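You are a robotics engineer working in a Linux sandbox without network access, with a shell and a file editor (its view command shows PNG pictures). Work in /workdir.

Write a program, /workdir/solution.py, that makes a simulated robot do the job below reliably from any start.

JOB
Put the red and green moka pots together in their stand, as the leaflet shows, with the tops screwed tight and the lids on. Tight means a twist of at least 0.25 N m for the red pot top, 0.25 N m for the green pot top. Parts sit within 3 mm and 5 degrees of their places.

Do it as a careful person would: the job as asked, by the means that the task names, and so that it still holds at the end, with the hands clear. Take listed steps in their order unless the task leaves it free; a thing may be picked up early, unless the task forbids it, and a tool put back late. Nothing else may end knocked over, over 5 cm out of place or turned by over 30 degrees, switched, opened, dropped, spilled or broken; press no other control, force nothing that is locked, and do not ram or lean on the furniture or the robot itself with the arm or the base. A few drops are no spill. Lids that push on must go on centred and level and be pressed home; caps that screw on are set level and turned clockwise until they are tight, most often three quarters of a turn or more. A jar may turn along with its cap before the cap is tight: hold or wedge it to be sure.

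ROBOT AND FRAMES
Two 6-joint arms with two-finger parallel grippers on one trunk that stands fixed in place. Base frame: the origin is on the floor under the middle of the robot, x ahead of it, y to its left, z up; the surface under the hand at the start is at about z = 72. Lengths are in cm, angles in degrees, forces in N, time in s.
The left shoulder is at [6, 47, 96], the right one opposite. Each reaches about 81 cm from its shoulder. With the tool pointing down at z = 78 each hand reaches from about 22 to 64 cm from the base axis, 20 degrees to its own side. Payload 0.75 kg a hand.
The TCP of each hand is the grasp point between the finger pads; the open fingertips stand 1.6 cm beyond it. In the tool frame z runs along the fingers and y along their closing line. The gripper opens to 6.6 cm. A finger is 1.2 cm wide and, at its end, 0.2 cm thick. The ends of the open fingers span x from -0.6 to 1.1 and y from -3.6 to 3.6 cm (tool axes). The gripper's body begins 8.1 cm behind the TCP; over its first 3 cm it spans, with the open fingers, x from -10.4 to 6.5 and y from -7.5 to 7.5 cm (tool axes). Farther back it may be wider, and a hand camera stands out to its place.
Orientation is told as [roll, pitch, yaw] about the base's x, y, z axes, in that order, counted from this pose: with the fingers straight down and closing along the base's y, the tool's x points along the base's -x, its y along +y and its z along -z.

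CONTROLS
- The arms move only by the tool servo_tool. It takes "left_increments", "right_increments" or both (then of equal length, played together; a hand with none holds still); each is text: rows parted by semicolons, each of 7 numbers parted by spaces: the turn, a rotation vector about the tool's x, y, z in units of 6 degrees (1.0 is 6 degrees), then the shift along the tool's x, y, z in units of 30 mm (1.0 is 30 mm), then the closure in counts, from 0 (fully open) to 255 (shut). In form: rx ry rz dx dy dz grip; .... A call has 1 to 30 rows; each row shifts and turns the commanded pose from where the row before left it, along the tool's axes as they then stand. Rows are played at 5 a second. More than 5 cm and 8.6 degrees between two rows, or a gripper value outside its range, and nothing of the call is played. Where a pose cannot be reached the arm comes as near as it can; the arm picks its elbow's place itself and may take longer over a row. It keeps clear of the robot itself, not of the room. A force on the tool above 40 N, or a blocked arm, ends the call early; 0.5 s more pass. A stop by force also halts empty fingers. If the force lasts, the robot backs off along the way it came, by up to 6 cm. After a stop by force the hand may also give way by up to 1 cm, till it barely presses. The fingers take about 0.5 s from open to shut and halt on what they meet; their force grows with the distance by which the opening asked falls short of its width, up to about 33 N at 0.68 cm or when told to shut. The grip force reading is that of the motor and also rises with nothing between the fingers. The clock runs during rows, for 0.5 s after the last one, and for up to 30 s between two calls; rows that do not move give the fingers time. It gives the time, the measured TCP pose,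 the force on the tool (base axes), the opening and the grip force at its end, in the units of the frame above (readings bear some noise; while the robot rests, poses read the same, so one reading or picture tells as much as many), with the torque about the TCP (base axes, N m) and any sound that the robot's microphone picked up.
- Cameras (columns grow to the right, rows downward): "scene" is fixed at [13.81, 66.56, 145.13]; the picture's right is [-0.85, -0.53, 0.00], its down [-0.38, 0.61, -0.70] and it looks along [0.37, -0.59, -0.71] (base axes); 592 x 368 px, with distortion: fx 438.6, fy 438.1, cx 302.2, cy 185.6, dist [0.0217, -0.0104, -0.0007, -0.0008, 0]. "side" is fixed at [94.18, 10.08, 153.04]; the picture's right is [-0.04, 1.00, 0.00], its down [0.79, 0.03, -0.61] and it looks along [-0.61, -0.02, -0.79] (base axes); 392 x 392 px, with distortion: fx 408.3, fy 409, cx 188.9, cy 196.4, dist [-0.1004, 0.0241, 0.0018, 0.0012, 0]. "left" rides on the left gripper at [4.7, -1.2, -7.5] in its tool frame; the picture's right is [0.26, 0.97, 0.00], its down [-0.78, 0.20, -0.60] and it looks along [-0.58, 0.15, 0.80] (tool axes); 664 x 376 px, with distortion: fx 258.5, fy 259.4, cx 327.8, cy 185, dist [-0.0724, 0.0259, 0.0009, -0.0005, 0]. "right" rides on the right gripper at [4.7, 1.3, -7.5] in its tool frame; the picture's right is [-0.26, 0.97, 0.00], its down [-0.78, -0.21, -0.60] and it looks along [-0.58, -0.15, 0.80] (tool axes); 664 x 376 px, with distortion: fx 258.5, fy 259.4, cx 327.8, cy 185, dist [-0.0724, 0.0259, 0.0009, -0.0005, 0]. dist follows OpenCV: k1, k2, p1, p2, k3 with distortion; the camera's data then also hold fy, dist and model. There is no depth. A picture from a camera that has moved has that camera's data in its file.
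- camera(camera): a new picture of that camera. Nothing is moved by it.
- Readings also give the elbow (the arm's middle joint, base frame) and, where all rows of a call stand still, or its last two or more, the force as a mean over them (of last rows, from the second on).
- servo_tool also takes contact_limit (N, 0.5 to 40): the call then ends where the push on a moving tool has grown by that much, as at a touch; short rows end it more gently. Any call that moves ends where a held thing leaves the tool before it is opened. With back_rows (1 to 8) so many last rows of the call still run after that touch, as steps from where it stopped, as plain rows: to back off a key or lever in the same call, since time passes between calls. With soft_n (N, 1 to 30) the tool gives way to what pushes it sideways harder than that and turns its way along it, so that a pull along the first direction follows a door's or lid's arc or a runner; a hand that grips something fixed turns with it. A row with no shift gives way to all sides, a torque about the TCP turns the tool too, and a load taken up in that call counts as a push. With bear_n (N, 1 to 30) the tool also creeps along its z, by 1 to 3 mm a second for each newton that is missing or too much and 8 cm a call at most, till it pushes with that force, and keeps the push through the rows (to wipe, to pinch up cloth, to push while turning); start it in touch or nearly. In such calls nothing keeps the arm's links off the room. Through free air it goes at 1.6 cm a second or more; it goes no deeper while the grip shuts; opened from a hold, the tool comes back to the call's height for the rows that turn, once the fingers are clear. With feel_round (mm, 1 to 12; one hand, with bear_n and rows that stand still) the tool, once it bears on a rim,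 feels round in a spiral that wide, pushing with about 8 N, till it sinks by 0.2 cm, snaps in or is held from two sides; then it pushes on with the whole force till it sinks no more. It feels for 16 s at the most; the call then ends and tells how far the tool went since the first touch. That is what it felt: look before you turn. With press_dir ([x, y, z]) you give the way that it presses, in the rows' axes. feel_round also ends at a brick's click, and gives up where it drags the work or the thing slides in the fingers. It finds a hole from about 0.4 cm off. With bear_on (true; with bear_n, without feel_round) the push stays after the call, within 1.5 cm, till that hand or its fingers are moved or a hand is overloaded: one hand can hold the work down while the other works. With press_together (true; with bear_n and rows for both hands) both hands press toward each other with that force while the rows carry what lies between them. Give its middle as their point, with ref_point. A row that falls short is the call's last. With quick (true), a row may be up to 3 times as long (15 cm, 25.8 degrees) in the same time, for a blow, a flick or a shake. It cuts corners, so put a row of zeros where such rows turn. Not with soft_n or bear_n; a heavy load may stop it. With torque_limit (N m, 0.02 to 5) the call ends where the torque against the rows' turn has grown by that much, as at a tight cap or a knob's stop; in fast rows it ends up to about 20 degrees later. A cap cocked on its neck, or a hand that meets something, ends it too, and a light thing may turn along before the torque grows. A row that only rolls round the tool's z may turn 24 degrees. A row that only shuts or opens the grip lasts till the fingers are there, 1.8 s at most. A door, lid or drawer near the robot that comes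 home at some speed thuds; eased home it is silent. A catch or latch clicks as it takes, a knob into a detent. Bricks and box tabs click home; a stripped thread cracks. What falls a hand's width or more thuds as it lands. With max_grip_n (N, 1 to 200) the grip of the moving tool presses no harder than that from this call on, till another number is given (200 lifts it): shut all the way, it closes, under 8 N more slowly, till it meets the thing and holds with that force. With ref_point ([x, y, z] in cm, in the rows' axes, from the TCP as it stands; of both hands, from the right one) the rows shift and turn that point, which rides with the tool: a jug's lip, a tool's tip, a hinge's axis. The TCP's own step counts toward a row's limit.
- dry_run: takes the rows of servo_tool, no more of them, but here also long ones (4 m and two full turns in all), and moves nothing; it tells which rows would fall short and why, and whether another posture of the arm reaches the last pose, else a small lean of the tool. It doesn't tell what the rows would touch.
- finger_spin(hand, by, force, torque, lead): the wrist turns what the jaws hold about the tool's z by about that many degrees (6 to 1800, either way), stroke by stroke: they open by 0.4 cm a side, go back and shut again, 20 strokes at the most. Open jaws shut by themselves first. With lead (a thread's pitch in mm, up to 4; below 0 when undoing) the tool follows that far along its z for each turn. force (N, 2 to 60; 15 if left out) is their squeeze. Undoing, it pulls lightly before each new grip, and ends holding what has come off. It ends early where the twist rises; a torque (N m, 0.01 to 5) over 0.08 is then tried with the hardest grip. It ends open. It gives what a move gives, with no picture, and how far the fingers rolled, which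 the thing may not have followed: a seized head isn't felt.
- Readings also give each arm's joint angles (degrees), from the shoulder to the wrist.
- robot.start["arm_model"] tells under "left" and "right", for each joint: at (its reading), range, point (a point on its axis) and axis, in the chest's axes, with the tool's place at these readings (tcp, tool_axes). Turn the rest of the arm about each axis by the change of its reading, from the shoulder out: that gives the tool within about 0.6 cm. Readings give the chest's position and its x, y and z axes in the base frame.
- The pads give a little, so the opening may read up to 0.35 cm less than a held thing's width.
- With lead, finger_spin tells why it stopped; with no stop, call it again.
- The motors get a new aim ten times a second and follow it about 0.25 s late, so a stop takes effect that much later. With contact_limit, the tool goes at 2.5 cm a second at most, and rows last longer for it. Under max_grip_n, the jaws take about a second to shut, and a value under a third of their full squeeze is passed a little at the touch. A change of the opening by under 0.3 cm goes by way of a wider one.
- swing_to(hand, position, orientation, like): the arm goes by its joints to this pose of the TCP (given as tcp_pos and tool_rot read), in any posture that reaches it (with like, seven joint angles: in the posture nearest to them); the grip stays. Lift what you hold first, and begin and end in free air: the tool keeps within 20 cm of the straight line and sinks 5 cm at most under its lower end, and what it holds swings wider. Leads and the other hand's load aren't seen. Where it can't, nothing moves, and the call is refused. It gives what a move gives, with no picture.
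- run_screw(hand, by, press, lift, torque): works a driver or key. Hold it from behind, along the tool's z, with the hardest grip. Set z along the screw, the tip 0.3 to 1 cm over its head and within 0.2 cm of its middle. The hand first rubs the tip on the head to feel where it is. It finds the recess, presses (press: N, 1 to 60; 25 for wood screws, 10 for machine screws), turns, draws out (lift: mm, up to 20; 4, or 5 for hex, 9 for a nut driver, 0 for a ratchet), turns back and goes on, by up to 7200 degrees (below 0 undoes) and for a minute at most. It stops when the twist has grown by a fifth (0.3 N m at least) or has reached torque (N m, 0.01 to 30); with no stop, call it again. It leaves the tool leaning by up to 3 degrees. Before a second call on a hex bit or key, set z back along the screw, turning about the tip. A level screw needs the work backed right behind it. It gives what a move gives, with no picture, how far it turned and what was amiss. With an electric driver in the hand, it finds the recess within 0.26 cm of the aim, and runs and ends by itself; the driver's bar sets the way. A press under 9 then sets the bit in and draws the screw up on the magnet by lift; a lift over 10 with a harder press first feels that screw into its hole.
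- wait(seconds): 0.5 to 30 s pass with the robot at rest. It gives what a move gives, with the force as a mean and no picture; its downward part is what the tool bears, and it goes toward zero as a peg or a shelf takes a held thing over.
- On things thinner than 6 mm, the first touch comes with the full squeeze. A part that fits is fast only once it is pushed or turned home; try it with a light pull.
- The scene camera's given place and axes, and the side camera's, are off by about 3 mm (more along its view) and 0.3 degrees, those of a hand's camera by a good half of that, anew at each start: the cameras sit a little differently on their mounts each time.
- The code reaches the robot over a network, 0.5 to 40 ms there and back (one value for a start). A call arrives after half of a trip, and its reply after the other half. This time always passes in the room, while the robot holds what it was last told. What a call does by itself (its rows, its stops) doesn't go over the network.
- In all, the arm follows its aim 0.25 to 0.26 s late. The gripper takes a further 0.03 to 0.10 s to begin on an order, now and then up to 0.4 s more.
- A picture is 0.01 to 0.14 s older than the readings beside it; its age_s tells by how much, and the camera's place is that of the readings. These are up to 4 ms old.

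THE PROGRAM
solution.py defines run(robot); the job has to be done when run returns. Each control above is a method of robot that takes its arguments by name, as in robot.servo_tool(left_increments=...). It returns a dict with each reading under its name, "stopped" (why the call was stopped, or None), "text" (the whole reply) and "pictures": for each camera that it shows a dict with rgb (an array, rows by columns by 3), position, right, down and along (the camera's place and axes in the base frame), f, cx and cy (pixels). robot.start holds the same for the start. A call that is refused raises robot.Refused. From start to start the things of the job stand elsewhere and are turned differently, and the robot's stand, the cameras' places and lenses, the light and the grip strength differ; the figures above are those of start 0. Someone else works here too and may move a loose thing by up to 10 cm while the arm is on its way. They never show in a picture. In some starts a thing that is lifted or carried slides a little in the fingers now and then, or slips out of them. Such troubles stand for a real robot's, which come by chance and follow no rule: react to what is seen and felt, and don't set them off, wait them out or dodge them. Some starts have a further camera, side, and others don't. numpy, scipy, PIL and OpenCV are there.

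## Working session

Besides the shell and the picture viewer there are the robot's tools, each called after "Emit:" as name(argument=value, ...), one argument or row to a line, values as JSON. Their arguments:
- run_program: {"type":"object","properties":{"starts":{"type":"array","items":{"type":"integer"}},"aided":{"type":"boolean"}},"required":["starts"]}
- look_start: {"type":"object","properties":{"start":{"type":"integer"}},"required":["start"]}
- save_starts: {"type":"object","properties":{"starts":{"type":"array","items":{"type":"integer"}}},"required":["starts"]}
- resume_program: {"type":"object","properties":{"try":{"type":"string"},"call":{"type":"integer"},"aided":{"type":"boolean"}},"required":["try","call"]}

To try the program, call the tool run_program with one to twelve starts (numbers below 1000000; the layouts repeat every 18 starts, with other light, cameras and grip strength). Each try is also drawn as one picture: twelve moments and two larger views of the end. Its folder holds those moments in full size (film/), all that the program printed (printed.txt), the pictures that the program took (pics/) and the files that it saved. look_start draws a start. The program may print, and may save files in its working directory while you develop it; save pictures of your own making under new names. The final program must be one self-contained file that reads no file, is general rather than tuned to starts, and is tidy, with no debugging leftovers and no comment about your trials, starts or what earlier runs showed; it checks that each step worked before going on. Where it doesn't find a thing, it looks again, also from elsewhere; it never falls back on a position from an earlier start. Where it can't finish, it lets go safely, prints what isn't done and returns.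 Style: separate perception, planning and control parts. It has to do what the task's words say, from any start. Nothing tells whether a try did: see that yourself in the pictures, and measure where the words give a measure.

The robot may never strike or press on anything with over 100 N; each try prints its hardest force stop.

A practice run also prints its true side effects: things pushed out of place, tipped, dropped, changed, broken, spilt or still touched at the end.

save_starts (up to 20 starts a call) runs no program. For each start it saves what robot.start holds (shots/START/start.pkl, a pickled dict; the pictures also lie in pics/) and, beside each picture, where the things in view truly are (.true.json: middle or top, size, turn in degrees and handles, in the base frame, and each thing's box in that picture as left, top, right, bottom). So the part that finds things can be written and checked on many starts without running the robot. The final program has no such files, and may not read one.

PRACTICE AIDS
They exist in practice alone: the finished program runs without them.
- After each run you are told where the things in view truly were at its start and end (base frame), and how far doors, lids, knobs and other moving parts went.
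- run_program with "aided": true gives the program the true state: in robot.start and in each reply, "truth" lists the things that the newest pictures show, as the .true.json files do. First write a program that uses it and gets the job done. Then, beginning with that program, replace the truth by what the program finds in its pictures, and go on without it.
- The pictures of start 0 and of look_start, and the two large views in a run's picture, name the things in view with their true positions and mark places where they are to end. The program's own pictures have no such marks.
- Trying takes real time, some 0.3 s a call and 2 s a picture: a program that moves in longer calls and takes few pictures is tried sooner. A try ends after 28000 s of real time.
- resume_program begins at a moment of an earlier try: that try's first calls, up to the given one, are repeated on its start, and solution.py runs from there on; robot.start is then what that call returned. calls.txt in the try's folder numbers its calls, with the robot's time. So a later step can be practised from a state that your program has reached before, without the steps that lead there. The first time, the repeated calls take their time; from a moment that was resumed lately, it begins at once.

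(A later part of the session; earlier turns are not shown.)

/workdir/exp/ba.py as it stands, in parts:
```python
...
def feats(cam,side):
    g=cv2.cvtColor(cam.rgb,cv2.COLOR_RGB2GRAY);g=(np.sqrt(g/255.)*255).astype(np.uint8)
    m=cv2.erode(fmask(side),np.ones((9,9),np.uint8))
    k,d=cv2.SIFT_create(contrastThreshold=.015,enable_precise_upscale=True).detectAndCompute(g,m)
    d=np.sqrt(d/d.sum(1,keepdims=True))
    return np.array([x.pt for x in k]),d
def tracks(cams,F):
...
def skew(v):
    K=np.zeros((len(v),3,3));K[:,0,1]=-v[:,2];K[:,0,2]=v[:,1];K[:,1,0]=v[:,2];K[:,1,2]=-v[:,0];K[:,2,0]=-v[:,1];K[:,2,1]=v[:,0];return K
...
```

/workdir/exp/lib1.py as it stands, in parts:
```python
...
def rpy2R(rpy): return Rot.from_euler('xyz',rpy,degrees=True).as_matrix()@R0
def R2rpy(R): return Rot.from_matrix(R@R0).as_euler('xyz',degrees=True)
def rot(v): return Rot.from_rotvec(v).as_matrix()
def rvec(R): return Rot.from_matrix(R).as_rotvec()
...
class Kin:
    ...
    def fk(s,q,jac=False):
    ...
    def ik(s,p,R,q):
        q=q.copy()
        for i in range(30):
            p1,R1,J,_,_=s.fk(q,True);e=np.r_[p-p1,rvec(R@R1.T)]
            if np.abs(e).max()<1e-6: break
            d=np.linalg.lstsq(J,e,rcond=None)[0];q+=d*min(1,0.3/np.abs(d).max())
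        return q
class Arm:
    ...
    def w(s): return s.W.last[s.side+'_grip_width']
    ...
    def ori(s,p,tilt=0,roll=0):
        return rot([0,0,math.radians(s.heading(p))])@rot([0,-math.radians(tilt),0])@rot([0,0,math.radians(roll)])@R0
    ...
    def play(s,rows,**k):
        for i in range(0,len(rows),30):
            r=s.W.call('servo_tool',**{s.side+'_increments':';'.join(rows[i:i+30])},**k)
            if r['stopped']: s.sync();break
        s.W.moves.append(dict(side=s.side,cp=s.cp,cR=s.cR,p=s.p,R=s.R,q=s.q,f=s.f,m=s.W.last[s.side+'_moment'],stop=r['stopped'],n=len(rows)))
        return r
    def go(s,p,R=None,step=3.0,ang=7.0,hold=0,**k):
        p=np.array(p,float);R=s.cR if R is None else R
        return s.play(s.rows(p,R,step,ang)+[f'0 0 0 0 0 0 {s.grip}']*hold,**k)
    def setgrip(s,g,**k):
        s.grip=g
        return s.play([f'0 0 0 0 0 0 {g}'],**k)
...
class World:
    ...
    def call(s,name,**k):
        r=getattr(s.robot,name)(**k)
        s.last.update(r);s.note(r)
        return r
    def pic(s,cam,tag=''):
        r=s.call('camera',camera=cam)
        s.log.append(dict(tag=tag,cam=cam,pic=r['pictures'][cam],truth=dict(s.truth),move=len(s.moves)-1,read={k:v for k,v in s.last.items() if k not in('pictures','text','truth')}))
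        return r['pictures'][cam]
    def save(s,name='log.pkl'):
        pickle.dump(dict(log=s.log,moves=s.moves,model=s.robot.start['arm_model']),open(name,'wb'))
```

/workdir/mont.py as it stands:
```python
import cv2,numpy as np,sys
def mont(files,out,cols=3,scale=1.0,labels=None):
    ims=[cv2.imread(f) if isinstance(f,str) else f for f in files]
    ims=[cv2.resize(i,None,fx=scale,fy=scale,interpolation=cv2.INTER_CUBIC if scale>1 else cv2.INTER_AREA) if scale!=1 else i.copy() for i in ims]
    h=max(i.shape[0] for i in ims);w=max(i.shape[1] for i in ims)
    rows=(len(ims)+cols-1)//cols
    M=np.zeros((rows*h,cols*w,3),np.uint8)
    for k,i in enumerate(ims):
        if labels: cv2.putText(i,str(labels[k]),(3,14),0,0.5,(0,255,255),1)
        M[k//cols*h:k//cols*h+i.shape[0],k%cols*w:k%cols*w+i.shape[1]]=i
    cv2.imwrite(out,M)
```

```bash
cd /workdir; cat > exp/pba.py <<'E'
from ba import *
import os
def grav(k,q):
    p,R,J,P,A=k.fk(q,True)
    pts=[(P[1]+P[2])/2,(P[2]+P[4])/2,P[4]+8*R[:,2]];ms=[.8,.8,.9];last=[1,2,5]
    t=np.zeros(6)
    for x,m,l in zip(pts,ms,last):
        for j in range(l+1): t[j]+=A[j]@np.cross((x-P[j])/100,[0,0,-9.8*m])
    return t
def load(run):
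    D=pickle.load(open(f'runs/{run}/log.pkl','rb'))
    cams=[Cam(l['pic']) for l in D['log']]
    f=f'runs/{run}/tracks.pkl'
    if not os.path.exists(f):
        F=[feats(c,l['cam']) for c,l in zip(cams,D['log'])];pickle.dump(tracks(cams,F),open(f,'wb'))
    return D,cams,*pickle.load(open(f,'rb'))
def basis(q,g,e,use):
    cols=[np.eye(6)];pr=[1,1.5,1.5,3,3,3]
    if 'g' in use: cols.append(np.diag(g)[:,[1,2,4]]);pr+=[.3,.3,1]
    if 'b' in use: cols.append(np.diag(np.tanh(e/.15)));pr+=[.2]*6
    if 's' in use: cols+= [np.diag(np.sin(q)),np.diag(np.cos(q))];pr+=[.5]*12
    return np.hstack(cols),pr
def solve(D,cams,T,rays,use,X0):
    K={s:Kin(D['model'][s]) for s in('left','right')};V=[]
    for l,cam in zip(D['log'],cams):
        m=D['moves'][l['move']];k=K[l['cam']];q=k.ik(m['p'],m['R'],m['q']);qc=k.ik(m['cp'],m['cR'],m['q'])
        B,pr=basis(q,grav(k,q),np.degrees(qc-q),use);p,R=k.fk(q)
        V.append((k,q,B,R.T@(cam.c-p),R.T@cam.R,int(l['cam']=='right')))
    nb=B.shape[1];pr=pr+[.2]*3+[.2]*3+([.3]*6 if 'w' in use else [1e-4]*6);n1=len(pr);pr=np.tile(pr,2)
    def poses(x):
        C=[];Rs=[];Js=[]
        for k,q,B,c0,Rc,s in V:
            y=x[s*n1:(s+1)*n1];p,R,J,_,_=k.fk(q+np.radians(B@y[:nb]),True)
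            c=p+R@(c0+y[nb:nb+3]);Rr=R@rot(np.radians(y[nb+3:nb+6]))@Rc
            J=J.copy();J[:3]+=np.cross(J[3:].T,c-p).T;A=np.zeros((6,2*n1));a=A[:,s*n1:(s+1)*n1]
            a[:,:nb]=np.radians(J@B);a[:3,nb:nb+3]=R;a[3:,nb+3:nb+6]=np.radians(R)
            Q=rot(np.radians(y[nb+9:]));c=k.sh+Q@(c-k.sh)+y[nb+6:nb+9];Rr=Q@Rr
            a[:3,nb+6:nb+9]=np.eye(3);a[3:,nb+9:]=np.radians(np.eye(3));a[:3,nb+9:]=-np.radians(skew((c-k.sh)[None])[0])
            C.append(c);Rs.append(Rr);Js.append(A)
        return np.array(C),np.array(Rs),np.array(Js)
    x=np.zeros(2*n1)
    C,R=X0
    X=[];vi=[];pi=[];ob=[]
    for g in T:
        d=np.array([(rays[v][k]@cams[v].R)@R[v].T for v,k in g]);c=C[[v for v,_ in g]]
        Pm=np.eye(3)-d[:,:,None]*d[:,None]
        if np.linalg.eigvalsh(Pm.mean(0))[0]<.002: continue
        xx=np.linalg.solve(Pm.sum(0),np.einsum('nij,nj->i',Pm,c))
        if (((xx-c)*d).sum(1)<4).any(): continue
        for v,k in g: vi.append(v);pi.append(len(X));n=rays[v][k]@cams[v].R;ob.append(n[:2]/n[2])
        X.append(xx)
    X=np.array(X);vi=np.array(vi);pi=np.array(pi);ob=np.array(ob);no=len(vi);S=sp.csr_matrix((np.ones(no),(pi,np.arange(no))))
    for it in range(30):
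        C,R,Js=poses(x)
        d=X[pi]-C[vi];Y=np.einsum('nji,nj->ni',R[vi],d);Y[:,2]=np.maximum(Y[:,2],1);r=(Y[:,:2]/Y[:,2:]-ob)*258
        Jp=np.zeros((no,2,3));Jp[:,0,0]=Jp[:,1,1]=1;Jp[:,:,2]=-Y[:,:2]/Y[:,2:];Jp*=258/Y[:,2,None,None]
        sg=max(.6,30*.75**it);w=1/(1+(r**2).sum(1)/sg**2)/.6
        JX=Jp@R[vi].transpose(0,2,1)*w[:,None,None];JC=np.concatenate([-JX,JX@skew(d)],2)@Js[vi];rw=r*w[:,None]
        Hx=(S@(JX.transpose(0,2,1)@JX).reshape(no,-1)).reshape(-1,3,3)+1e-3*np.eye(3);Hi=np.linalg.inv(Hx)
        Wm=(S@(JX.transpose(0,2,1)@JC).reshape(no,-1)).reshape(len(X),3,-1);gx=S@np.einsum('nij,ni->nj',JX,rw)
        A=JC.reshape(2*no,-1);HW=(Hi@Wm).reshape(-1,2*n1)
        H=A.T@A-Wm.reshape(-1,2*n1).T@HW+np.diag(1/pr**2);g=A.T@rw.ravel()-HW.T@gx.ravel()+x/pr**2
        dx=-np.linalg.solve(H,g);x+=dx;X-=np.einsum('nij,nj->ni',Hi,gx+Wm@dx)
    e=np.linalg.norm(r,axis=1)
    print(use,'med px %.3f inl %.3f'%(np.median(e),(e<1).mean()))
    return x.reshape(2,-1),np.sqrt(np.diag(np.linalg.inv(H))).reshape(2,-1),C,R
if __name__=='__main__':
  for run in sys.argv[1:]:
    D,cams,T,rays=load(run);PO=pickle.load(open(f'runs/{run}/poses_ba.pkl','rb'));X0=np.array([p[0] for p in PO]),np.array([p[1] for p in PO])
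    for use in ('','g','gb','gw','gs','gbws'):
        x,sd,C,R=solve(D,cams,T,rays,use,X0)
        if use in('g','gb','gs'): print(x[:,:-6]);
        if use=='gw': print(x[:,-6:])
        if use=='g': pickle.dump(list(zip(C,R)),open(f'runs/{run}/poses_p.pkl','wb'));PE=pickle.load(open(f'runs/{run}/poses.pkl','rb'));print('vs edges',np.median(C-[p[0] for p in PE],0))
E
export OMP_NUM_THREADS=1 OPENBLAS_NUM_THREADS=1; time (python3 exp/pba.py 004_start0 > v/o1.txt & python3 exp/pba.py 004_start2 >v/o2.txt; wait); cat v/o1.txt v/o2.txt
```

```text
 med px 0.311 inl 0.778
g med px 0.309 inl 0.781
[[ 0.27  0.48 -0.33 -1.76  1.48  1.54 -0.02  0.02  0.02  0.14  0.03  0.11  0.11 -0.28 -0.03]
 [ 0.67  0.26  0.   -1.15 -0.38  0.73  0.   -0.04 -0.06 -0.08  0.08 -0.02  0.01 -0.11 -0.01]]
vs edges [-0.21  0.13 -0.08]
gb med px 0.300 inl 0.779
[[ 0.27  0.46 -0.3  -1.75  1.48  1.54 -0.01  0.02  0.01 -0.   -0.01  0.    0.02  0.   -0.01  0.14  0.02  0.11  0.09 -0.28 -0.03]
 [ 0.67  0.25  0.12 -1.13 -0.36  0.72  0.   -0.07 -0.05 -0.01  0.01  0.01  0.02  0.    0.01 -0.08  0.09  0.    0.01 -0.11 -0.01]]
gw med px 0.302 inl 0.781
[[ 0.02 -0.06  0.04  0.21  0.03 -0.02]
 [-0.02  0.06 -0.04 -0.27 -0.03  0.06]]
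gs med px 0.303 inl 0.781
[[ 0.15  0.42 -0.19 -1.71  1.48  1.55 -0.04  0.04 -0.08  0.09  0.04 -0.07 -0.02 -0.12  0.02  0.13  0.13  0.13 -0.05  0.07 -0.02  0.14  0.02  0.12  0.1  -0.28 -0.03]
 [ 0.69  0.12  0.4  -1.11 -0.54  0.78  0.01 -0.15  0.14  0.01 -0.05 -0.02 -0.1   0.14  0.06  0.04  0.2   0.06 -0.03 -0.03 -0.02 -0.07  0.08 -0.04  0.01 -0.12 -0.01]]
gbws med px 0.293 inl 0.781
 med px 0.312 inl 0.783
g med px 0.309 inl 0.786
[[ 0.89  0.26  0.3  -3.65 -2.11 -4.12 -0.   -0.03  0.19  0.12 -0.09  0.1  -0.29 -0.16  0.02]
 [ 0.07  0.49 -0.34  0.8  -2.75  0.62 -0.01  0.   -0.18 -0.3  -0.19  0.04 -0.06  0.02  0.01]]
vs edges [ 0.74  0.35 -0.28]
gb med px 0.304 inl 0.785
[[ 0.87  0.26  0.29 -3.64 -2.12 -4.14 -0.01 -0.02  0.1   0.01  0.01  0.    0.01 -0.    0.01  0.12 -0.1   0.07 -0.3  -0.17  0.02]
 [ 0.09  0.5  -0.29  0.8  -2.76  0.62 -0.01 -0.01 -0.17 -0.    0.01  0.    0.   -0.01  0.   -0.31 -0.18  0.04 -0.07  0.03  0.01]]
gw med px 0.310 inl 0.785
[[-0.03  0.01 -0.09  0.11 -0.   -0.07]
 [ 0.03 -0.01  0.09  0.04 -0.    0.01]]
gs med px 0.307 inl 0.785
[[ 0.66  0.35  0.28 -3.55 -1.87 -4.11 -0.04 -0.01  0.18  0.25  0.21  0.02 -0.25 -0.27  0.04  0.16 -0.02 -0.01 -0.1  -0.1   0.01  0.13 -0.11  0.09 -0.3  -0.17  0.03]
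 [-0.12  0.55 -0.42  0.79 -2.72  0.64  0.02  0.02 -0.53  0.19 -0.23  0.02  0.04 -0.02  0.08  0.06 -0.18  0.06  0.02  0.17 -0.05 -0.26 -0.17  0.03 -0.05  0.    0.01]]
gbws med px 0.303 inl 0.784
real	0m52.157s
user	1m36.917s
sys	0m2.265s
```

```bash
cd /workdir; cat > exp/e3.py <<'E'
def run(robot):
    W=World(robot);A=W.L;k=A.kin
    np.set_printoptions(precision=2,suppress=True,linewidth=200)
    for p in ([44,5,86.],[32,22,86.]):
        p=np.array(p);R=A.ori(p)
        A.go(p+[0,0,8],R);A.go(p,R,hold=2)
        q0=k.ik(p,R,A.q)
        def rep(tag):
            qm=k.ik(A.p,A.R,A.q);print(tag,np.degrees(qm-q0))
        rep('arr')
        for i in range(2): W.call('wait',seconds=1.0);rep('wait')
        for i in range(2): A.setgrip(0);rep('zero')
        for d in list(np.arange(.25,1.01,.25))+list(np.arange(.75,-2.1,-.25))+list(np.arange(-1.75,.6,.25)):
            sc=np.array([.5,1,1,.6,.6,.6])
            pp,RR=k.fk(q0+np.radians(d*sc));A.go(pp,RR);rep('%5.2f'%d)
    W.save()
E
cat exp/lib1.py exp/e3.py > solution.py
```

```text
(no output)
```

Emit:
run_program(
  starts=[0],
)

```text
start 0: the program ran to its end; ended at 55 s after 64 calls; force stops 0; side effects: none; picture: runs/005_start0/film.png
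truly, at the start (base frame, cm): pot stand middle [44.9, 9.1, 74.4], turned -90.0 degrees; large boiler middle [33.3, 22.7, 76.3], turned -90.0 degrees; large filled funnel middle [57.7, 32.9, 75.9], turned -165.0 degrees; large gasket middle [33.4, 4.5, 73.6], turned -90.0 degrees; large filter plate middle [55.8, 23.1, 74.5], turned -90.0 degrees; red pot lid middle [31.0, 32.5, 74.7], turned -89.0 degrees; small boiler middle [36.0, -4.4, 75.9], turned -176.0 degrees; small filled funnel middle [55.4, -13.8, 75.5], turned 5.0 degrees; small gasket middle [33.3, 13.5, 73.6], turned -90.0 degrees; small filter plate middle [55.9, -4.9, 74.5], turned -90.0 degrees; green pot lid middle [35.3, -14.2, 74.7], turned 121.0 degrees; red pot top middle [45.8, 30.1, 76.9], turned -180.0 degrees; green pot top middle [46.1, -11.9, 76.4], turned -180.0 degrees; moka parts board middle [44.4, 9.1, 73.4], turned -90.0 degrees; walnut divider middle [37.7, -32.5, 73.0], turned -90.0 degrees; walnut divider middle [55.0, -32.5, 73.0], turned -90.0 degrees
truly, at the end (base frame, cm): pot stand middle [44.9, 9.1, 74.4], turned -90.0 degrees; large boiler middle [33.3, 22.7, 76.3], turned -90.0 degrees; large filled funnel middle [57.7, 32.9, 75.9], turned -165.0 degrees; large gasket middle [33.4, 4.5, 73.6], turned -90.0 degrees; large filter plate middle [55.8, 23.1, 74.5], turned -90.0 degrees; red pot lid middle [31.0, 32.5, 74.7], turned -89.0 degrees; small boiler middle [36.0, -4.4, 75.9], turned -176.0 degrees; small filled funnel middle [55.4, -13.8, 75.5], turned 5.0 degrees; small gasket middle [33.3, 13.5, 73.6], turned -90.0 degrees; small filter plate middle [55.9, -4.9, 74.5], turned -90.0 degrees; green pot lid middle [35.3, -14.2, 74.7], turned 121.0 degrees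; red pot top middle [45.8, 30.1, 76.9], turned -180.0 degrees; green pot top middle [46.1, -11.9, 76.4], turned -180.0 degrees; moka parts board middle [44.4, 9.1, 73.4], turned -90.0 degrees; yellow bar cloth middle [35.3, 45.5, 74.1]; walnut divider middle [37.7, -32.5, 73.0], turned -90.0 degrees
o [ 0.02  0.57 -0.95 -0.    0.38 -0.02]
 0.25 [ 0.04  0.61 -0.65 -0.    0.53 -0.  ]
 0.50 [ 0.23  0.67 -0.12  0.1   0.25  0.18]
 0.75 [ 0.32  0.67 -0.13  0.41  0.76  0.23]
 1.00 [0.47 0.74 0.08 0.52 0.78 0.36]
 0.75 [ 0.45  0.93 -0.13  0.52  0.9   0.35]
 0.50 [0.46 0.82 0.09 0.42 0.69 0.37]
 0.25 [ 0.36  0.84 -0.28  0.31  0.94  0.28]
 0.00 [ 0.16  0.81 -0.89  0.3   0.78  0.08]
-0.25 [ 0.07  0.87 -1.22 -0.1   0.25 -0.05]
-0.50 [-0.02  0.79 -1.06 -0.2   0.07 -0.13]
-0.75 [-0.13  0.82 -1.67 -0.4   0.14 -0.21]
-1.00 [-0.35  0.81 -1.98 -0.4   0.37 -0.43]
-1.25 [-0.37  0.79 -1.99 -0.6  -0.11 -0.42]
-1.50 [-0.52  0.67 -2.22 -0.79 -0.06 -0.54]
-1.75 [-0.69  0.57 -2.52 -0.86 -0.47 -1.19]
-2.00 [-0.91  0.46 -2.62 -0.94 -0.46 -1.4 ]
-1.75 [-0.9   0.24 -2.61 -0.94 -0.46 -1.39]
-1.50 [-0.83  0.27 -2.69 -0.94 -0.4  -1.32]
-1.25 [-0.76  0.23 -2.1  -0.67 -0.54 -0.79]
-1.00 [-0.64  0.2  -1.9  -0.59  0.09 -0.69]
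-0.75 [-0.48  0.3  -1.38 -0.39 -0.13 -0.56]
-0.50 [-0.39  0.28 -1.32 -0.19  0.04 -0.5 ]
-0.25 [-0.27  0.25 -0.73 -0.2  -0.12 -0.38]
 0.00 [-0.17  0.27 -0.46 -0.1   0.09 -0.29]
 0.25 [-0.01  0.3  -0.36 -0.1   0.56 -0.13]
 0.50 [ 0.13  0.29  0.01  0.2   0.4  -0.03]
arr [-0.03 -0.45 -0.93  0.25  0.48 -0.2 ]
wait [-0.03 -0.47 -0.81  0.25  0.38 -0.2 ]
wait [-0.01 -0.44 -0.76  0.25  0.4  -0.18]
zero [-0.01 -0.44 -0.72  0.25  0.35 -0.18]
zero [-0.01 -0.45 -0.68  0.25  0.33 -0.18]
 0.25 [ 0.09 -0.32 -0.5   0.25  0.32 -0.08]
 0.50 [ 0.35 -0.03 -0.29  0.25  0.32  0.18]
 0.75 [0.38 0.14 0.08 0.51 0.28 0.25]
 1.00 [0.46 0.28 0.55 0.77 0.36 0.28]
 0.75 [0.48 0.36 0.6  0.52 0.43 0.44]
 0.50 [0.42 0.4  0.59 0.39 0.31 0.46]
 0.25 [0.16 0.4  0.56 0.39 0.14 0.21]
 0.00 [-0.01  0.33  0.1   0.37  0.17 -0.46]
-0.25 [-0.07  0.36 -0.11 -0.    0.15 -0.39]
-0.50 [-0.25  0.3  -0.34  0.   -0.06 -0.68]
-0.75 [-0.23  0.33 -0.45 -0.24 -0.48 -0.5 ]
-1.00 [-0.31  0.18 -0.65 -0.36 -0.54 -0.51]
-1.25 [-0.39  0.04 -1.02 -0.48 -0.53 -0.53]
-1.50 [-0.6  -0.19 -1.23 -0.57 -0.8  -0.97]
-1.75 [-0.69 -0.45 -1.55 -0.67 -1.01 -1.  ]
-2.00 [-0.8  -0.82 -1.69 -0.89 -1.2  -0.97]
-1.75 [-0.85 -0.92 -1.72 -0.88 -1.28 -1.02]
-1.50 [-0.7  -0.94 -1.63 -0.91 -1.25 -0.76]
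-1.25 [-0.7  -0.99 -1.58 -0.66 -1.14 -0.81]
-1.00 [-0.63 -0.91 -1.42 -0.55 -0.88 -0.82]
-0.75 [-0.41 -0.97 -1.18 -0.58 -0.65 -0.58]
-0.50 [-0.36 -0.93 -0.93 -0.08 -0.64 -0.84]
-0.25 [-0.22 -0.78 -0.82 -0.12 -0.5  -0.07]
 0.00 [-0.09 -0.6  -0.46  0.12 -0.44  0.01]
 0.25 [ 0.09 -0.16 -0.17  0.25  0.13  0.12]
 0.50 [ 0.41 -0.07 -0.11  0.25  0.18  0.53]
```

```bash
cd /workdir; d=$(ls -d runs/* | tail -1); head -31 $d/printed.txt > v/o1.txt; tail -n +32 $d/printed.txt > v/o2.txt; paste v/o1.txt v/o2.txt
```

```text
arr [ 0.03  0.63 -1.3   0.    0.57 -0.01]	arr [-0.03 -0.45 -0.93  0.25  0.48 -0.2 ]
wait [ 0.04  0.58 -1.13 -0.    0.45  0.  ]	wait [-0.03 -0.47 -0.81  0.25  0.38 -0.2 ]
wait [ 0.02  0.6  -1.07 -0.    0.47 -0.02]	wait [-0.01 -0.44 -0.76  0.25  0.4  -0.18]
zero [ 0.03  0.59 -1.01 -0.    0.42 -0.01]	zero [-0.01 -0.44 -0.72  0.25  0.35 -0.18]
zero [ 0.02  0.57 -0.95 -0.    0.38 -0.02]	zero [-0.01 -0.45 -0.68  0.25  0.33 -0.18]
 0.25 [ 0.04  0.61 -0.65 -0.    0.53 -0.  ]	 0.25 [ 0.09 -0.32 -0.5   0.25  0.32 -0.08]
 0.50 [ 0.23  0.67 -0.12  0.1   0.25  0.18]	 0.50 [ 0.35 -0.03 -0.29  0.25  0.32  0.18]
 0.75 [ 0.32  0.67 -0.13  0.41  0.76  0.23]	 0.75 [0.38 0.14 0.08 0.51 0.28 0.25]
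 1.00 [0.47 0.74 0.08 0.52 0.78 0.36]	 1.00 [0.46 0.28 0.55 0.77 0.36 0.28]
 0.75 [ 0.45  0.93 -0.13  0.52  0.9   0.35]	 0.75 [0.48 0.36 0.6  0.52 0.43 0.44]
 0.50 [0.46 0.82 0.09 0.42 0.69 0.37]	 0.50 [0.42 0.4  0.59 0.39 0.31 0.46]
 0.25 [ 0.36  0.84 -0.28  0.31  0.94  0.28]	 0.25 [0.16 0.4  0.56 0.39 0.14 0.21]
 0.00 [ 0.16  0.81 -0.89  0.3   0.78  0.08]	 0.00 [-0.01  0.33  0.1   0.37  0.17 -0.46]
-0.25 [ 0.07  0.87 -1.22 -0.1   0.25 -0.05]	-0.25 [-0.07  0.36 -0.11 -0.    0.15 -0.39]
-0.50 [-0.02  0.79 -1.06 -0.2   0.07 -0.13]	-0.50 [-0.25  0.3  -0.34  0.   -0.06 -0.68]
-0.75 [-0.13  0.82 -1.67 -0.4   0.14 -0.21]	-0.75 [-0.23  0.33 -0.45 -0.24 -0.48 -0.5 ]
-1.00 [-0.35  0.81 -1.98 -0.4   0.37 -0.43]	-1.00 [-0.31  0.18 -0.65 -0.36 -0.54 -0.51]
-1.25 [-0.37  0.79 -1.99 -0.6  -0.11 -0.42]	-1.25 [-0.39  0.04 -1.02 -0.48 -0.53 -0.53]
-1.50 [-0.52  0.67 -2.22 -0.79 -0.06 -0.54]	-1.50 [-0.6  -0.19 -1.23 -0.57 -0.8  -0.97]
-1.75 [-0.69  0.57 -2.52 -0.86 -0.47 -1.19]	-1.75 [-0.69 -0.45 -1.55 -0.67 -1.01 -1.  ]
-2.00 [-0.91  0.46 -2.62 -0.94 -0.46 -1.4 ]	-2.00 [-0.8  -0.82 -1.69 -0.89 -1.2  -0.97]
-1.75 [-0.9   0.24 -2.61 -0.94 -0.46 -1.39]	-1.75 [-0.85 -0.92 -1.72 -0.88 -1.28 -1.02]
-1.50 [-0.83  0.27 -2.69 -0.94 -0.4  -1.32]	-1.50 [-0.7  -0.94 -1.63 -0.91 -1.25 -0.76]
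-1.25 [-0.76  0.23 -2.1  -0.67 -0.54 -0.79]	-1.25 [-0.7  -0.99 -1.58 -0.66 -1.14 -0.81]
-1.00 [-0.64  0.2  -1.9  -0.59  0.09 -0.69]	-1.00 [-0.63 -0.91 -1.42 -0.55 -0.88 -0.82]
-0.75 [-0.48  0.3  -1.38 -0.39 -0.13 -0.56]	-0.75 [-0.41 -0.97 -1.18 -0.58 -0.65 -0.58]
-0.50 [-0.39  0.28 -1.32 -0.19  0.04 -0.5 ]	-0.50 [-0.36 -0.93 -0.93 -0.08 -0.64 -0.84]
-0.25 [-0.27  0.25 -0.73 -0.2  -0.12 -0.38]	-0.25 [-0.22 -0.78 -0.82 -0.12 -0.5  -0.07]
 0.00 [-0.17  0.27 -0.46 -0.1   0.09 -0.29]	 0.00 [-0.09 -0.6  -0.46  0.12 -0.44  0.01]
 0.25 [-0.01  0.3  -0.36 -0.1   0.56 -0.13]	 0.25 [ 0.09 -0.16 -0.17  0.25  0.13  0.12]
 0.50 [ 0.13  0.29  0.01  0.2   0.4  -0.03]	 0.50 [ 0.41 -0.07 -0.11  0.25  0.18  0.53]
```

```bash
cd /workdir
cat > exp/lib2.py <<'E'
np.set_printoptions(precision=2,suppress=True,linewidth=200)
CAL={0:{'left':[0.27,0.48,-0.33,-1.76,1.48,1.54],'right':[0.67,0.26,0,-1.15,-0.38,0.73]}}
GAUGE=np.array([-.21,.13,-.08])
class TArm(Arm):
    def setup(s,off): s.off=np.radians(off);s.goal=s.true()
    def qm(s): return s.kin.ik(s.p,s.R,s.q)
    def true(s): return s.kin.fk(s.qm()+s.off)
    def qrows(s,qs):
        rows=[]
        for q in qs: rows+=s.rows(*s.kin.fk(q),step=4.5,ang=8)
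        return rows
    def qc(s): return s.kin.ik(s.cp,s.cR,s.q)
    def move(s,p,R=None,step=3.,ang=6.,keep=False,hold=0,**k):
        p0,Ra=s.goal;p=np.array(p,float);R=Ra if R is None else R;rv=rvec(R@Ra.T)
        q=s.kin.ik(p0,Ra,s.q);bias=s.qc()-(q-s.off)
        n=max(1,math.ceil(np.linalg.norm(p-p0)/step),math.ceil(np.degrees(np.linalg.norm(rv))/ang));qs=[]
        for i in range(1,n+1):
            q=s.kin.ik(p0+(p-p0)*i/n,rot(rv*i/n)@Ra,q);qs.append(q-s.off+bias*(1 if keep else 1-i/n))
        s.goal=(p,R)
        r=s.play(s.qrows(qs)+[f'0 0 0 0 0 0 {s.grip}']*hold,**k)
        if r['stopped']: s.goal=s.true()
        return r
    def settle(s,tol=.05,ztol=.15,atol=.8,n=10):
        p,R=s.goal
        for i in range(n):
            q=s.qm()+s.off;p1,R1,J,_,_=s.kin.fk(q,True);e=np.r_[p-p1,rvec(R@R1.T)]
            if np.linalg.norm(e[:2])<tol and abs(e[2])<ztol and np.degrees(np.linalg.norm(e[3:]))<atol: break
            Wt=1/np.r_[[tol]*2,ztol,[np.radians(atol)]*3];reg=1/np.radians([1,.5,1,1,1,1])
            d=np.linalg.lstsq(np.vstack([J*Wt[:,None],np.diag(reg)]),np.r_[e*Wt,np.zeros(6)],rcond=None)[0]
            s.play(s.qrows([s.qc()+.8*d]))
        return i,e[:3],np.degrees(e[3:])
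    def tshow(s,tag):
        p,R=s.true();L=s.W.last;d=s.side
        print(tag,'t',L['time_s'],'p',p-GAUGE,'rpy',R2rpy(R),'F',L[d+'_contact_force'],'M',L[d+'_moment'],'w',L[d+'_grip_width'],L[d+'_finger_force'],'stop',L['stopped'])
def world(robot,start=0):
    W=World(robot)
    for A in (W.L,W.Rr): A.__class__=TArm;A.setup(CAL[start][A.side])
    return W
def counts(w): return int(round(255*(1-w/6.6)))
def tr(W,n):
    t=W.truth[n];print('   truth',n,t['centre'],'yaw',t['yaw'],'tilt',t['tilt'],t['foot_top_z'])
def axis(W,n):
    t=W.truth[n];c=np.array(t['centre'])+GAUGE
    if 'pot top' in n: a=np.radians(t['yaw']);c[:2]+=1.15*np.array([np.cos(a),np.sin(a)])
    return c
E
cat > exp/e4.py <<'E'
def run(robot):
    W=world(robot);A=W.L;B=W.Rr
    meet=np.array([36,6,101.]);u=meet-B.kin.sh;u[2]=0;u/=np.linalg.norm(u)
    def park(): p=meet-u*25;B.move(p,B.ori(p,20))
    park()
    for n,gz,yaw in [('large boiler',79.4,-40),('large filled funnel',79.5,-15),('large gasket',74.95,-60),('large filter plate',75.9,-25),('red pot top',80.6,0),('red pot lid',76.9,-30)]:
        c=axis(W,n);p=np.array([c[0],c[1],gz+GAUGE[2]]);R=rpy2R([0,0,yaw]);up=np.array([0,0,1.])
        A.grip=0
        A.move([p[0],p[1],92],R);A.move(p+3.5*up);print(n,A.settle(ztol=.4));W.pic('left',n+' pre')
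        A.move(p+.4*up,keep=True,step=1);A.goal=(p,R);print(A.settle());W.pic('left',n+' at')
        A.setgrip(255,max_grip_n=12);A.tshow('grip')
        A.move([p[0],p[1],92],step=2);W.pic('left',n+' held');tr(W,n);A.tshow('lift')
        A.move(meet,rpy2R([0,0,-30]))
        zc=meet[2]-(gz-W.robot.start['truth'][[t['name'] for t in W.robot.start['truth']].index(n)]['centre'][2])
        for tilt,dz in((54,0),(75,-3.5)):
            q=meet-u*(8 if tilt<60 else 7);q[2]=zc+dz;B.move(q,B.ori(q,tilt),hold=2);W.pic('right',n+' side')
        park()
        A.move([p[0],p[1],92],R);A.move(p+1*up);A.settle(ztol=.4);A.move(p+.3*up,keep=True,step=1);A.goal=(p,R);print(A.settle())
        A.setgrip(0);A.move([p[0],p[1],92],step=2);W.pic('left',n+' back');tr(W,n)
    W.save()
E
cat exp/lib1.py exp/lib2.py exp/e4.py > solution.py
```

```text
(no output)
```

Emit:
run_program(
  starts=[0],
  aided=true,
)

```text
start 0: the program ran to its end; ended at 288 s after 268 calls; force stops 30, the hardest at 62 N; side effects: none; picture: runs/006_start0/film.png
truly, at the start (base frame, cm): pot stand middle [44.9, 9.1, 74.4], turned -90.0 degrees; large boiler middle [33.3, 22.7, 76.3], turned -90.0 degrees; large filled funnel middle [57.7, 32.9, 75.9], turned -165.0 degrees; large gasket middle [33.4, 4.5, 73.6], turned -90.0 degrees; large filter plate middle [55.8, 23.1, 74.5], turned -90.0 degrees; red pot lid middle [31.0, 32.5, 74.7], turned -89.0 degrees; small boiler middle [36.0, -4.4, 75.9], turned -176.0 degrees; small filled funnel middle [55.4, -13.8, 75.5], turned 5.0 degrees; small gasket middle [33.3, 13.5, 73.6], turned -90.0 degrees; small filter plate middle [55.9, -4.9, 74.5], turned -90.0 degrees; green pot lid middle [35.3, -14.2, 74.7],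 turned 121.0 degrees; red pot top middle [45.8, 30.1, 76.9], turned -180.0 degrees; green pot top middle [46.1, -11.9, 76.4], turned -180.0 degrees; moka parts board middle [44.4, 9.1, 73.4], turned -90.0 degrees; walnut divider middle [37.7, -32.5, 73.0], turned -90.0 degrees; walnut divider middle [55.0, -32.5, 73.0], turned -90.0 degrees
truly, at the end (base frame, cm): pot stand middle [44.9, 9.1, 74.4], turned -90.0 degrees; large boiler middle [39.6, 24.3, 76.3], turned -93.0 degrees; large filled funnel middle [57.7, 32.8, 75.9], turned -165.0 degrees; large gasket middle [33.5, 4.4, 73.6], turned -90.0 degrees; large filter plate middle [56.0, 22.9, 74.5], turned -88.0 degrees; red pot lid middle [31.1, 32.5, 74.7], turned -89.0 degrees; small boiler middle [36.1, -4.4, 75.9], turned -176.0 degrees; small filled funnel middle [55.4, -13.8, 75.5], turned 5.0 degrees; small gasket middle [33.4, 13.5, 73.6], turned -90.0 degrees; small filter plate middle [56.0, -4.9, 74.5], turned -90.0 degrees; green pot lid middle [35.3, -14.2, 74.7], turned 120.0 degrees; red pot top middle [35.8, 30.8, 76.9], turned 143.0 degrees; green pot top middle [46.1, -11.9, 76.4], turned -180.0 degrees; yellow bar cloth middle [35.3, 45.5, 74.1]; red napkin middle [51.1, 44.3, 73.6]; moka parts board middle [44.4, 9.1, 73.4], turned -90.0 degrees
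[-0.02, -0.01, -0.13]), array([-0.02,  0.15,  0.21]))
   truth large filled funnel [57.6, 32.8, 75.9] yaw -165.0 tilt 0 [73.2, 78.5]
large gasket (8, array([ 0.03, -0.04,  0.12]), array([-0.15,  0.01, -0.02]))
(3, array([-0.02,  0.03,  0.09]), array([0.15, 0.09, 0.09]))
grip t 114.8 p [33.32  4.68 74.78] rpy [  0.02   0.52 -60.08] F [-6.2, 10.4, 3.3] M [-0.17, -0.18, -0.03] w 5.25 9.9 stop None
   truth large gasket [33.2, 4.9, 88.9] yaw -90.0 tilt 1 [88.5, 89.4]
lift t 117.2 p [33.24  4.94 90.15] rpy [ -0.07   2.16 -60.26] F [-1.2, 1.1, -5.1] M [-0.15, -0.09, -0.01] w 5.25 10.1 stop None
(1, array([ 0.01,  0.02, -0.14]), array([-0.03,  0.01,  0.08]))
   truth large gasket [33.4, 4.4, 73.6] yaw -90.0 tilt 0 [73.2, 74.0]
large filter plate (3, array([0.03, 0.01, 0.18]), array([-0.03, -0.26,  0.01]))
(2, array([-0.02,  0.04,  0.02]), array([ 0.1 , -0.1 ,  0.02]))
grip t 150.4 p [55.57 23.19 75.55] rpy [ -0.01   0.64 -24.82] F [-4.4, 2.3, 3.5] M [0.1, 0.16, -0.02] w 1.09 13.4 stop None
   truth large filter plate [55.6, 22.9, 88.6] yaw -88.0 tilt 1 [87.9, 89.2]
lift t 152.7 p [55.63 23.12 89.65] rpy [ -0.1    2.76 -25.15] F [-1.7, 0.8, -4.8] M [0.01, -0.23, 0.02] w 1.09 13.2 stop None
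(7, array([-0.  , -0.  ,  0.09]), array([-0.08,  0.22,  0.03]))
   truth large filter plate [55.9, 22.9, 74.5] yaw -88.0 tilt 0 [73.9, 75.1]
red pot top (9, array([0.02, 0.08, 0.11]), array([ 0.05, -0.06, -0.02]))
(9, array([-0.5 ,  0.12, -1.55]), array([ 0.55,  2.73, -0.35]))
grip t 204.1 p [45.2  30.19 82.08] rpy [-0.37 -3.03  0.26] F [0.7, 2.9, 30.9] M [1.23, 0.74, 0.23] w 6.05 9.8 stop None
   truth red pot top [45.7, 30.3, 76.9] yaw -177.0 tilt 0 [73.2, 80.6]
lift t 205.3 p [44.56 30.17 82.92] rpy [ 0.1  -0.84 -0.04] F [3.0, -1.5, 3.1] M [0.04, 0.17, 0.04] w 4.79 0.0 stop None
(9, array([-0.11,  0.01, -0.43]), array([ 0.25,  0.61, -0.09]))
   truth red pot top [45.3, 30.4, 86.3] yaw -178.0 tilt 3 [82.4, 90.3]
red pot lid (0, array([0., 0., 0.]), array([0., 0., 0.]))
(9, array([-3.19,  1.88, -5.06]), array([ 6.47, 11.48, -0.75]))
grip t 255.8 p [34.29 30.61 81.96] rpy [  0.06 -13.18 -29.25] F [-1.5, 0.8, 0.0] M [-0.14, -0.17, 0.01] w 0.0 0.0 stop None
   truth red pot lid [31.0, 32.5, 74.7] yaw -89.0 tilt 0 [73.2, 76.3]
lift t 257.9 p [30.8  32.63 91.2 ] rpy [  0.11   1.36 -30.13] F [-2.0, 0.5, -5.8] M [0.01, -0.15, -0.06] w 0.0 0.1 stop None
(9, array([-2.64,  2.62, -7.42]), array([ 7.88, 11.45,  0.26]))
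   truth red pot lid [31.1, 32.5, 74.7] yaw -89.0 tilt 0 [73.2, 76.3]
```

```bash
cd /workdir; head -14 runs/006_start0/printed.txt | cut -c1-170; python3 -c "
import sys;sys.path.insert(0,'exp')
from vis import *
D=pickle.load(open('runs/006_start0/log.pkl','rb'))
L=[l for l in D['log'] if l['cam']=='right'][:8]
mont([l['pic']['rgb'][40:290,200:460,::-1][::-1,::-1] for l in L],'v/a.png',4,1.9,[l['tag'] for l in L])
L=[l for l in D['log'] if l['cam']=='left' and l['tag'].split()[-1] in('at','held')][:10]
mont([l['pic']['rgb'][0:270,170:490,::-1] for l in L],'v/b.png',5,1.2,[l['tag'] for l in L])
"
```

```text
large boiler (7, array([ 0.03, -0.04,  0.1 ]), array([-0.08, -0.08,  0.06]))
(9, array([-0.43,  0.51, -1.02]), array([1.34, 2.14, 0.28]))
grip t 25.0 p [32.96 23.39 78.69] rpy [  0.16   0.91 -39.89] F [0.7, -0.2, 2.2] M [0.1, 0.22, 0.03] w 0.11 0.1 stop None
   truth large boiler [38.5, 25.8, 76.3] yaw -87.0 tilt 0 [73.2, 79.4]
lift t 26.9 p [33.08 22.94 91.05] rpy [  0.01   1.82 -40.24] F [0.5, 2.3, -5.9] M [-0.1, -0.15, -0.06] w 0.11 0.1 stop None
(9, array([ 0.07, -0.16,  0.16]), array([-0.25, -0.33, -0.12]))
   truth large boiler [38.8, 26.1, 76.3] yaw -88.0 tilt 0 [73.2, 79.4]
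large filled funnel (9, array([-0.13,  0.02,  0.05]), array([ 0.02,  0.14, -0.02]))
(6, array([0.03, 0.03, 0.12]), array([ 0.05,  0.03, -0.09]))
grip t 71.6 p [57.75 32.97 79.52] rpy [  0.07   0.05 -14.7 ] F [-6.2, 1.7, 2.9] M [0.0, 0.16, 0.02] w 4.63 10.1 stop None
   truth large filled funnel [57.2, 32.8, 86.3] yaw -165.0 tilt 3 [83.5, 89.1]
lift t 73.7 p [57.41 32.94 89.94] rpy [ -0.45   2.29 -15.1 ] F [-3.7, 0.7, -5.4] M [0.04, -0.21, -0.03] w 4.63 10.0 stop None
(2, array([-0.02, -0.01, -0.13]), array([-0.02,  0.15,  0.21]))
   truth large filled funnel [57.6, 32.8, 75.9] yaw -165.0 tilt 0 [73.2, 78.5]
```

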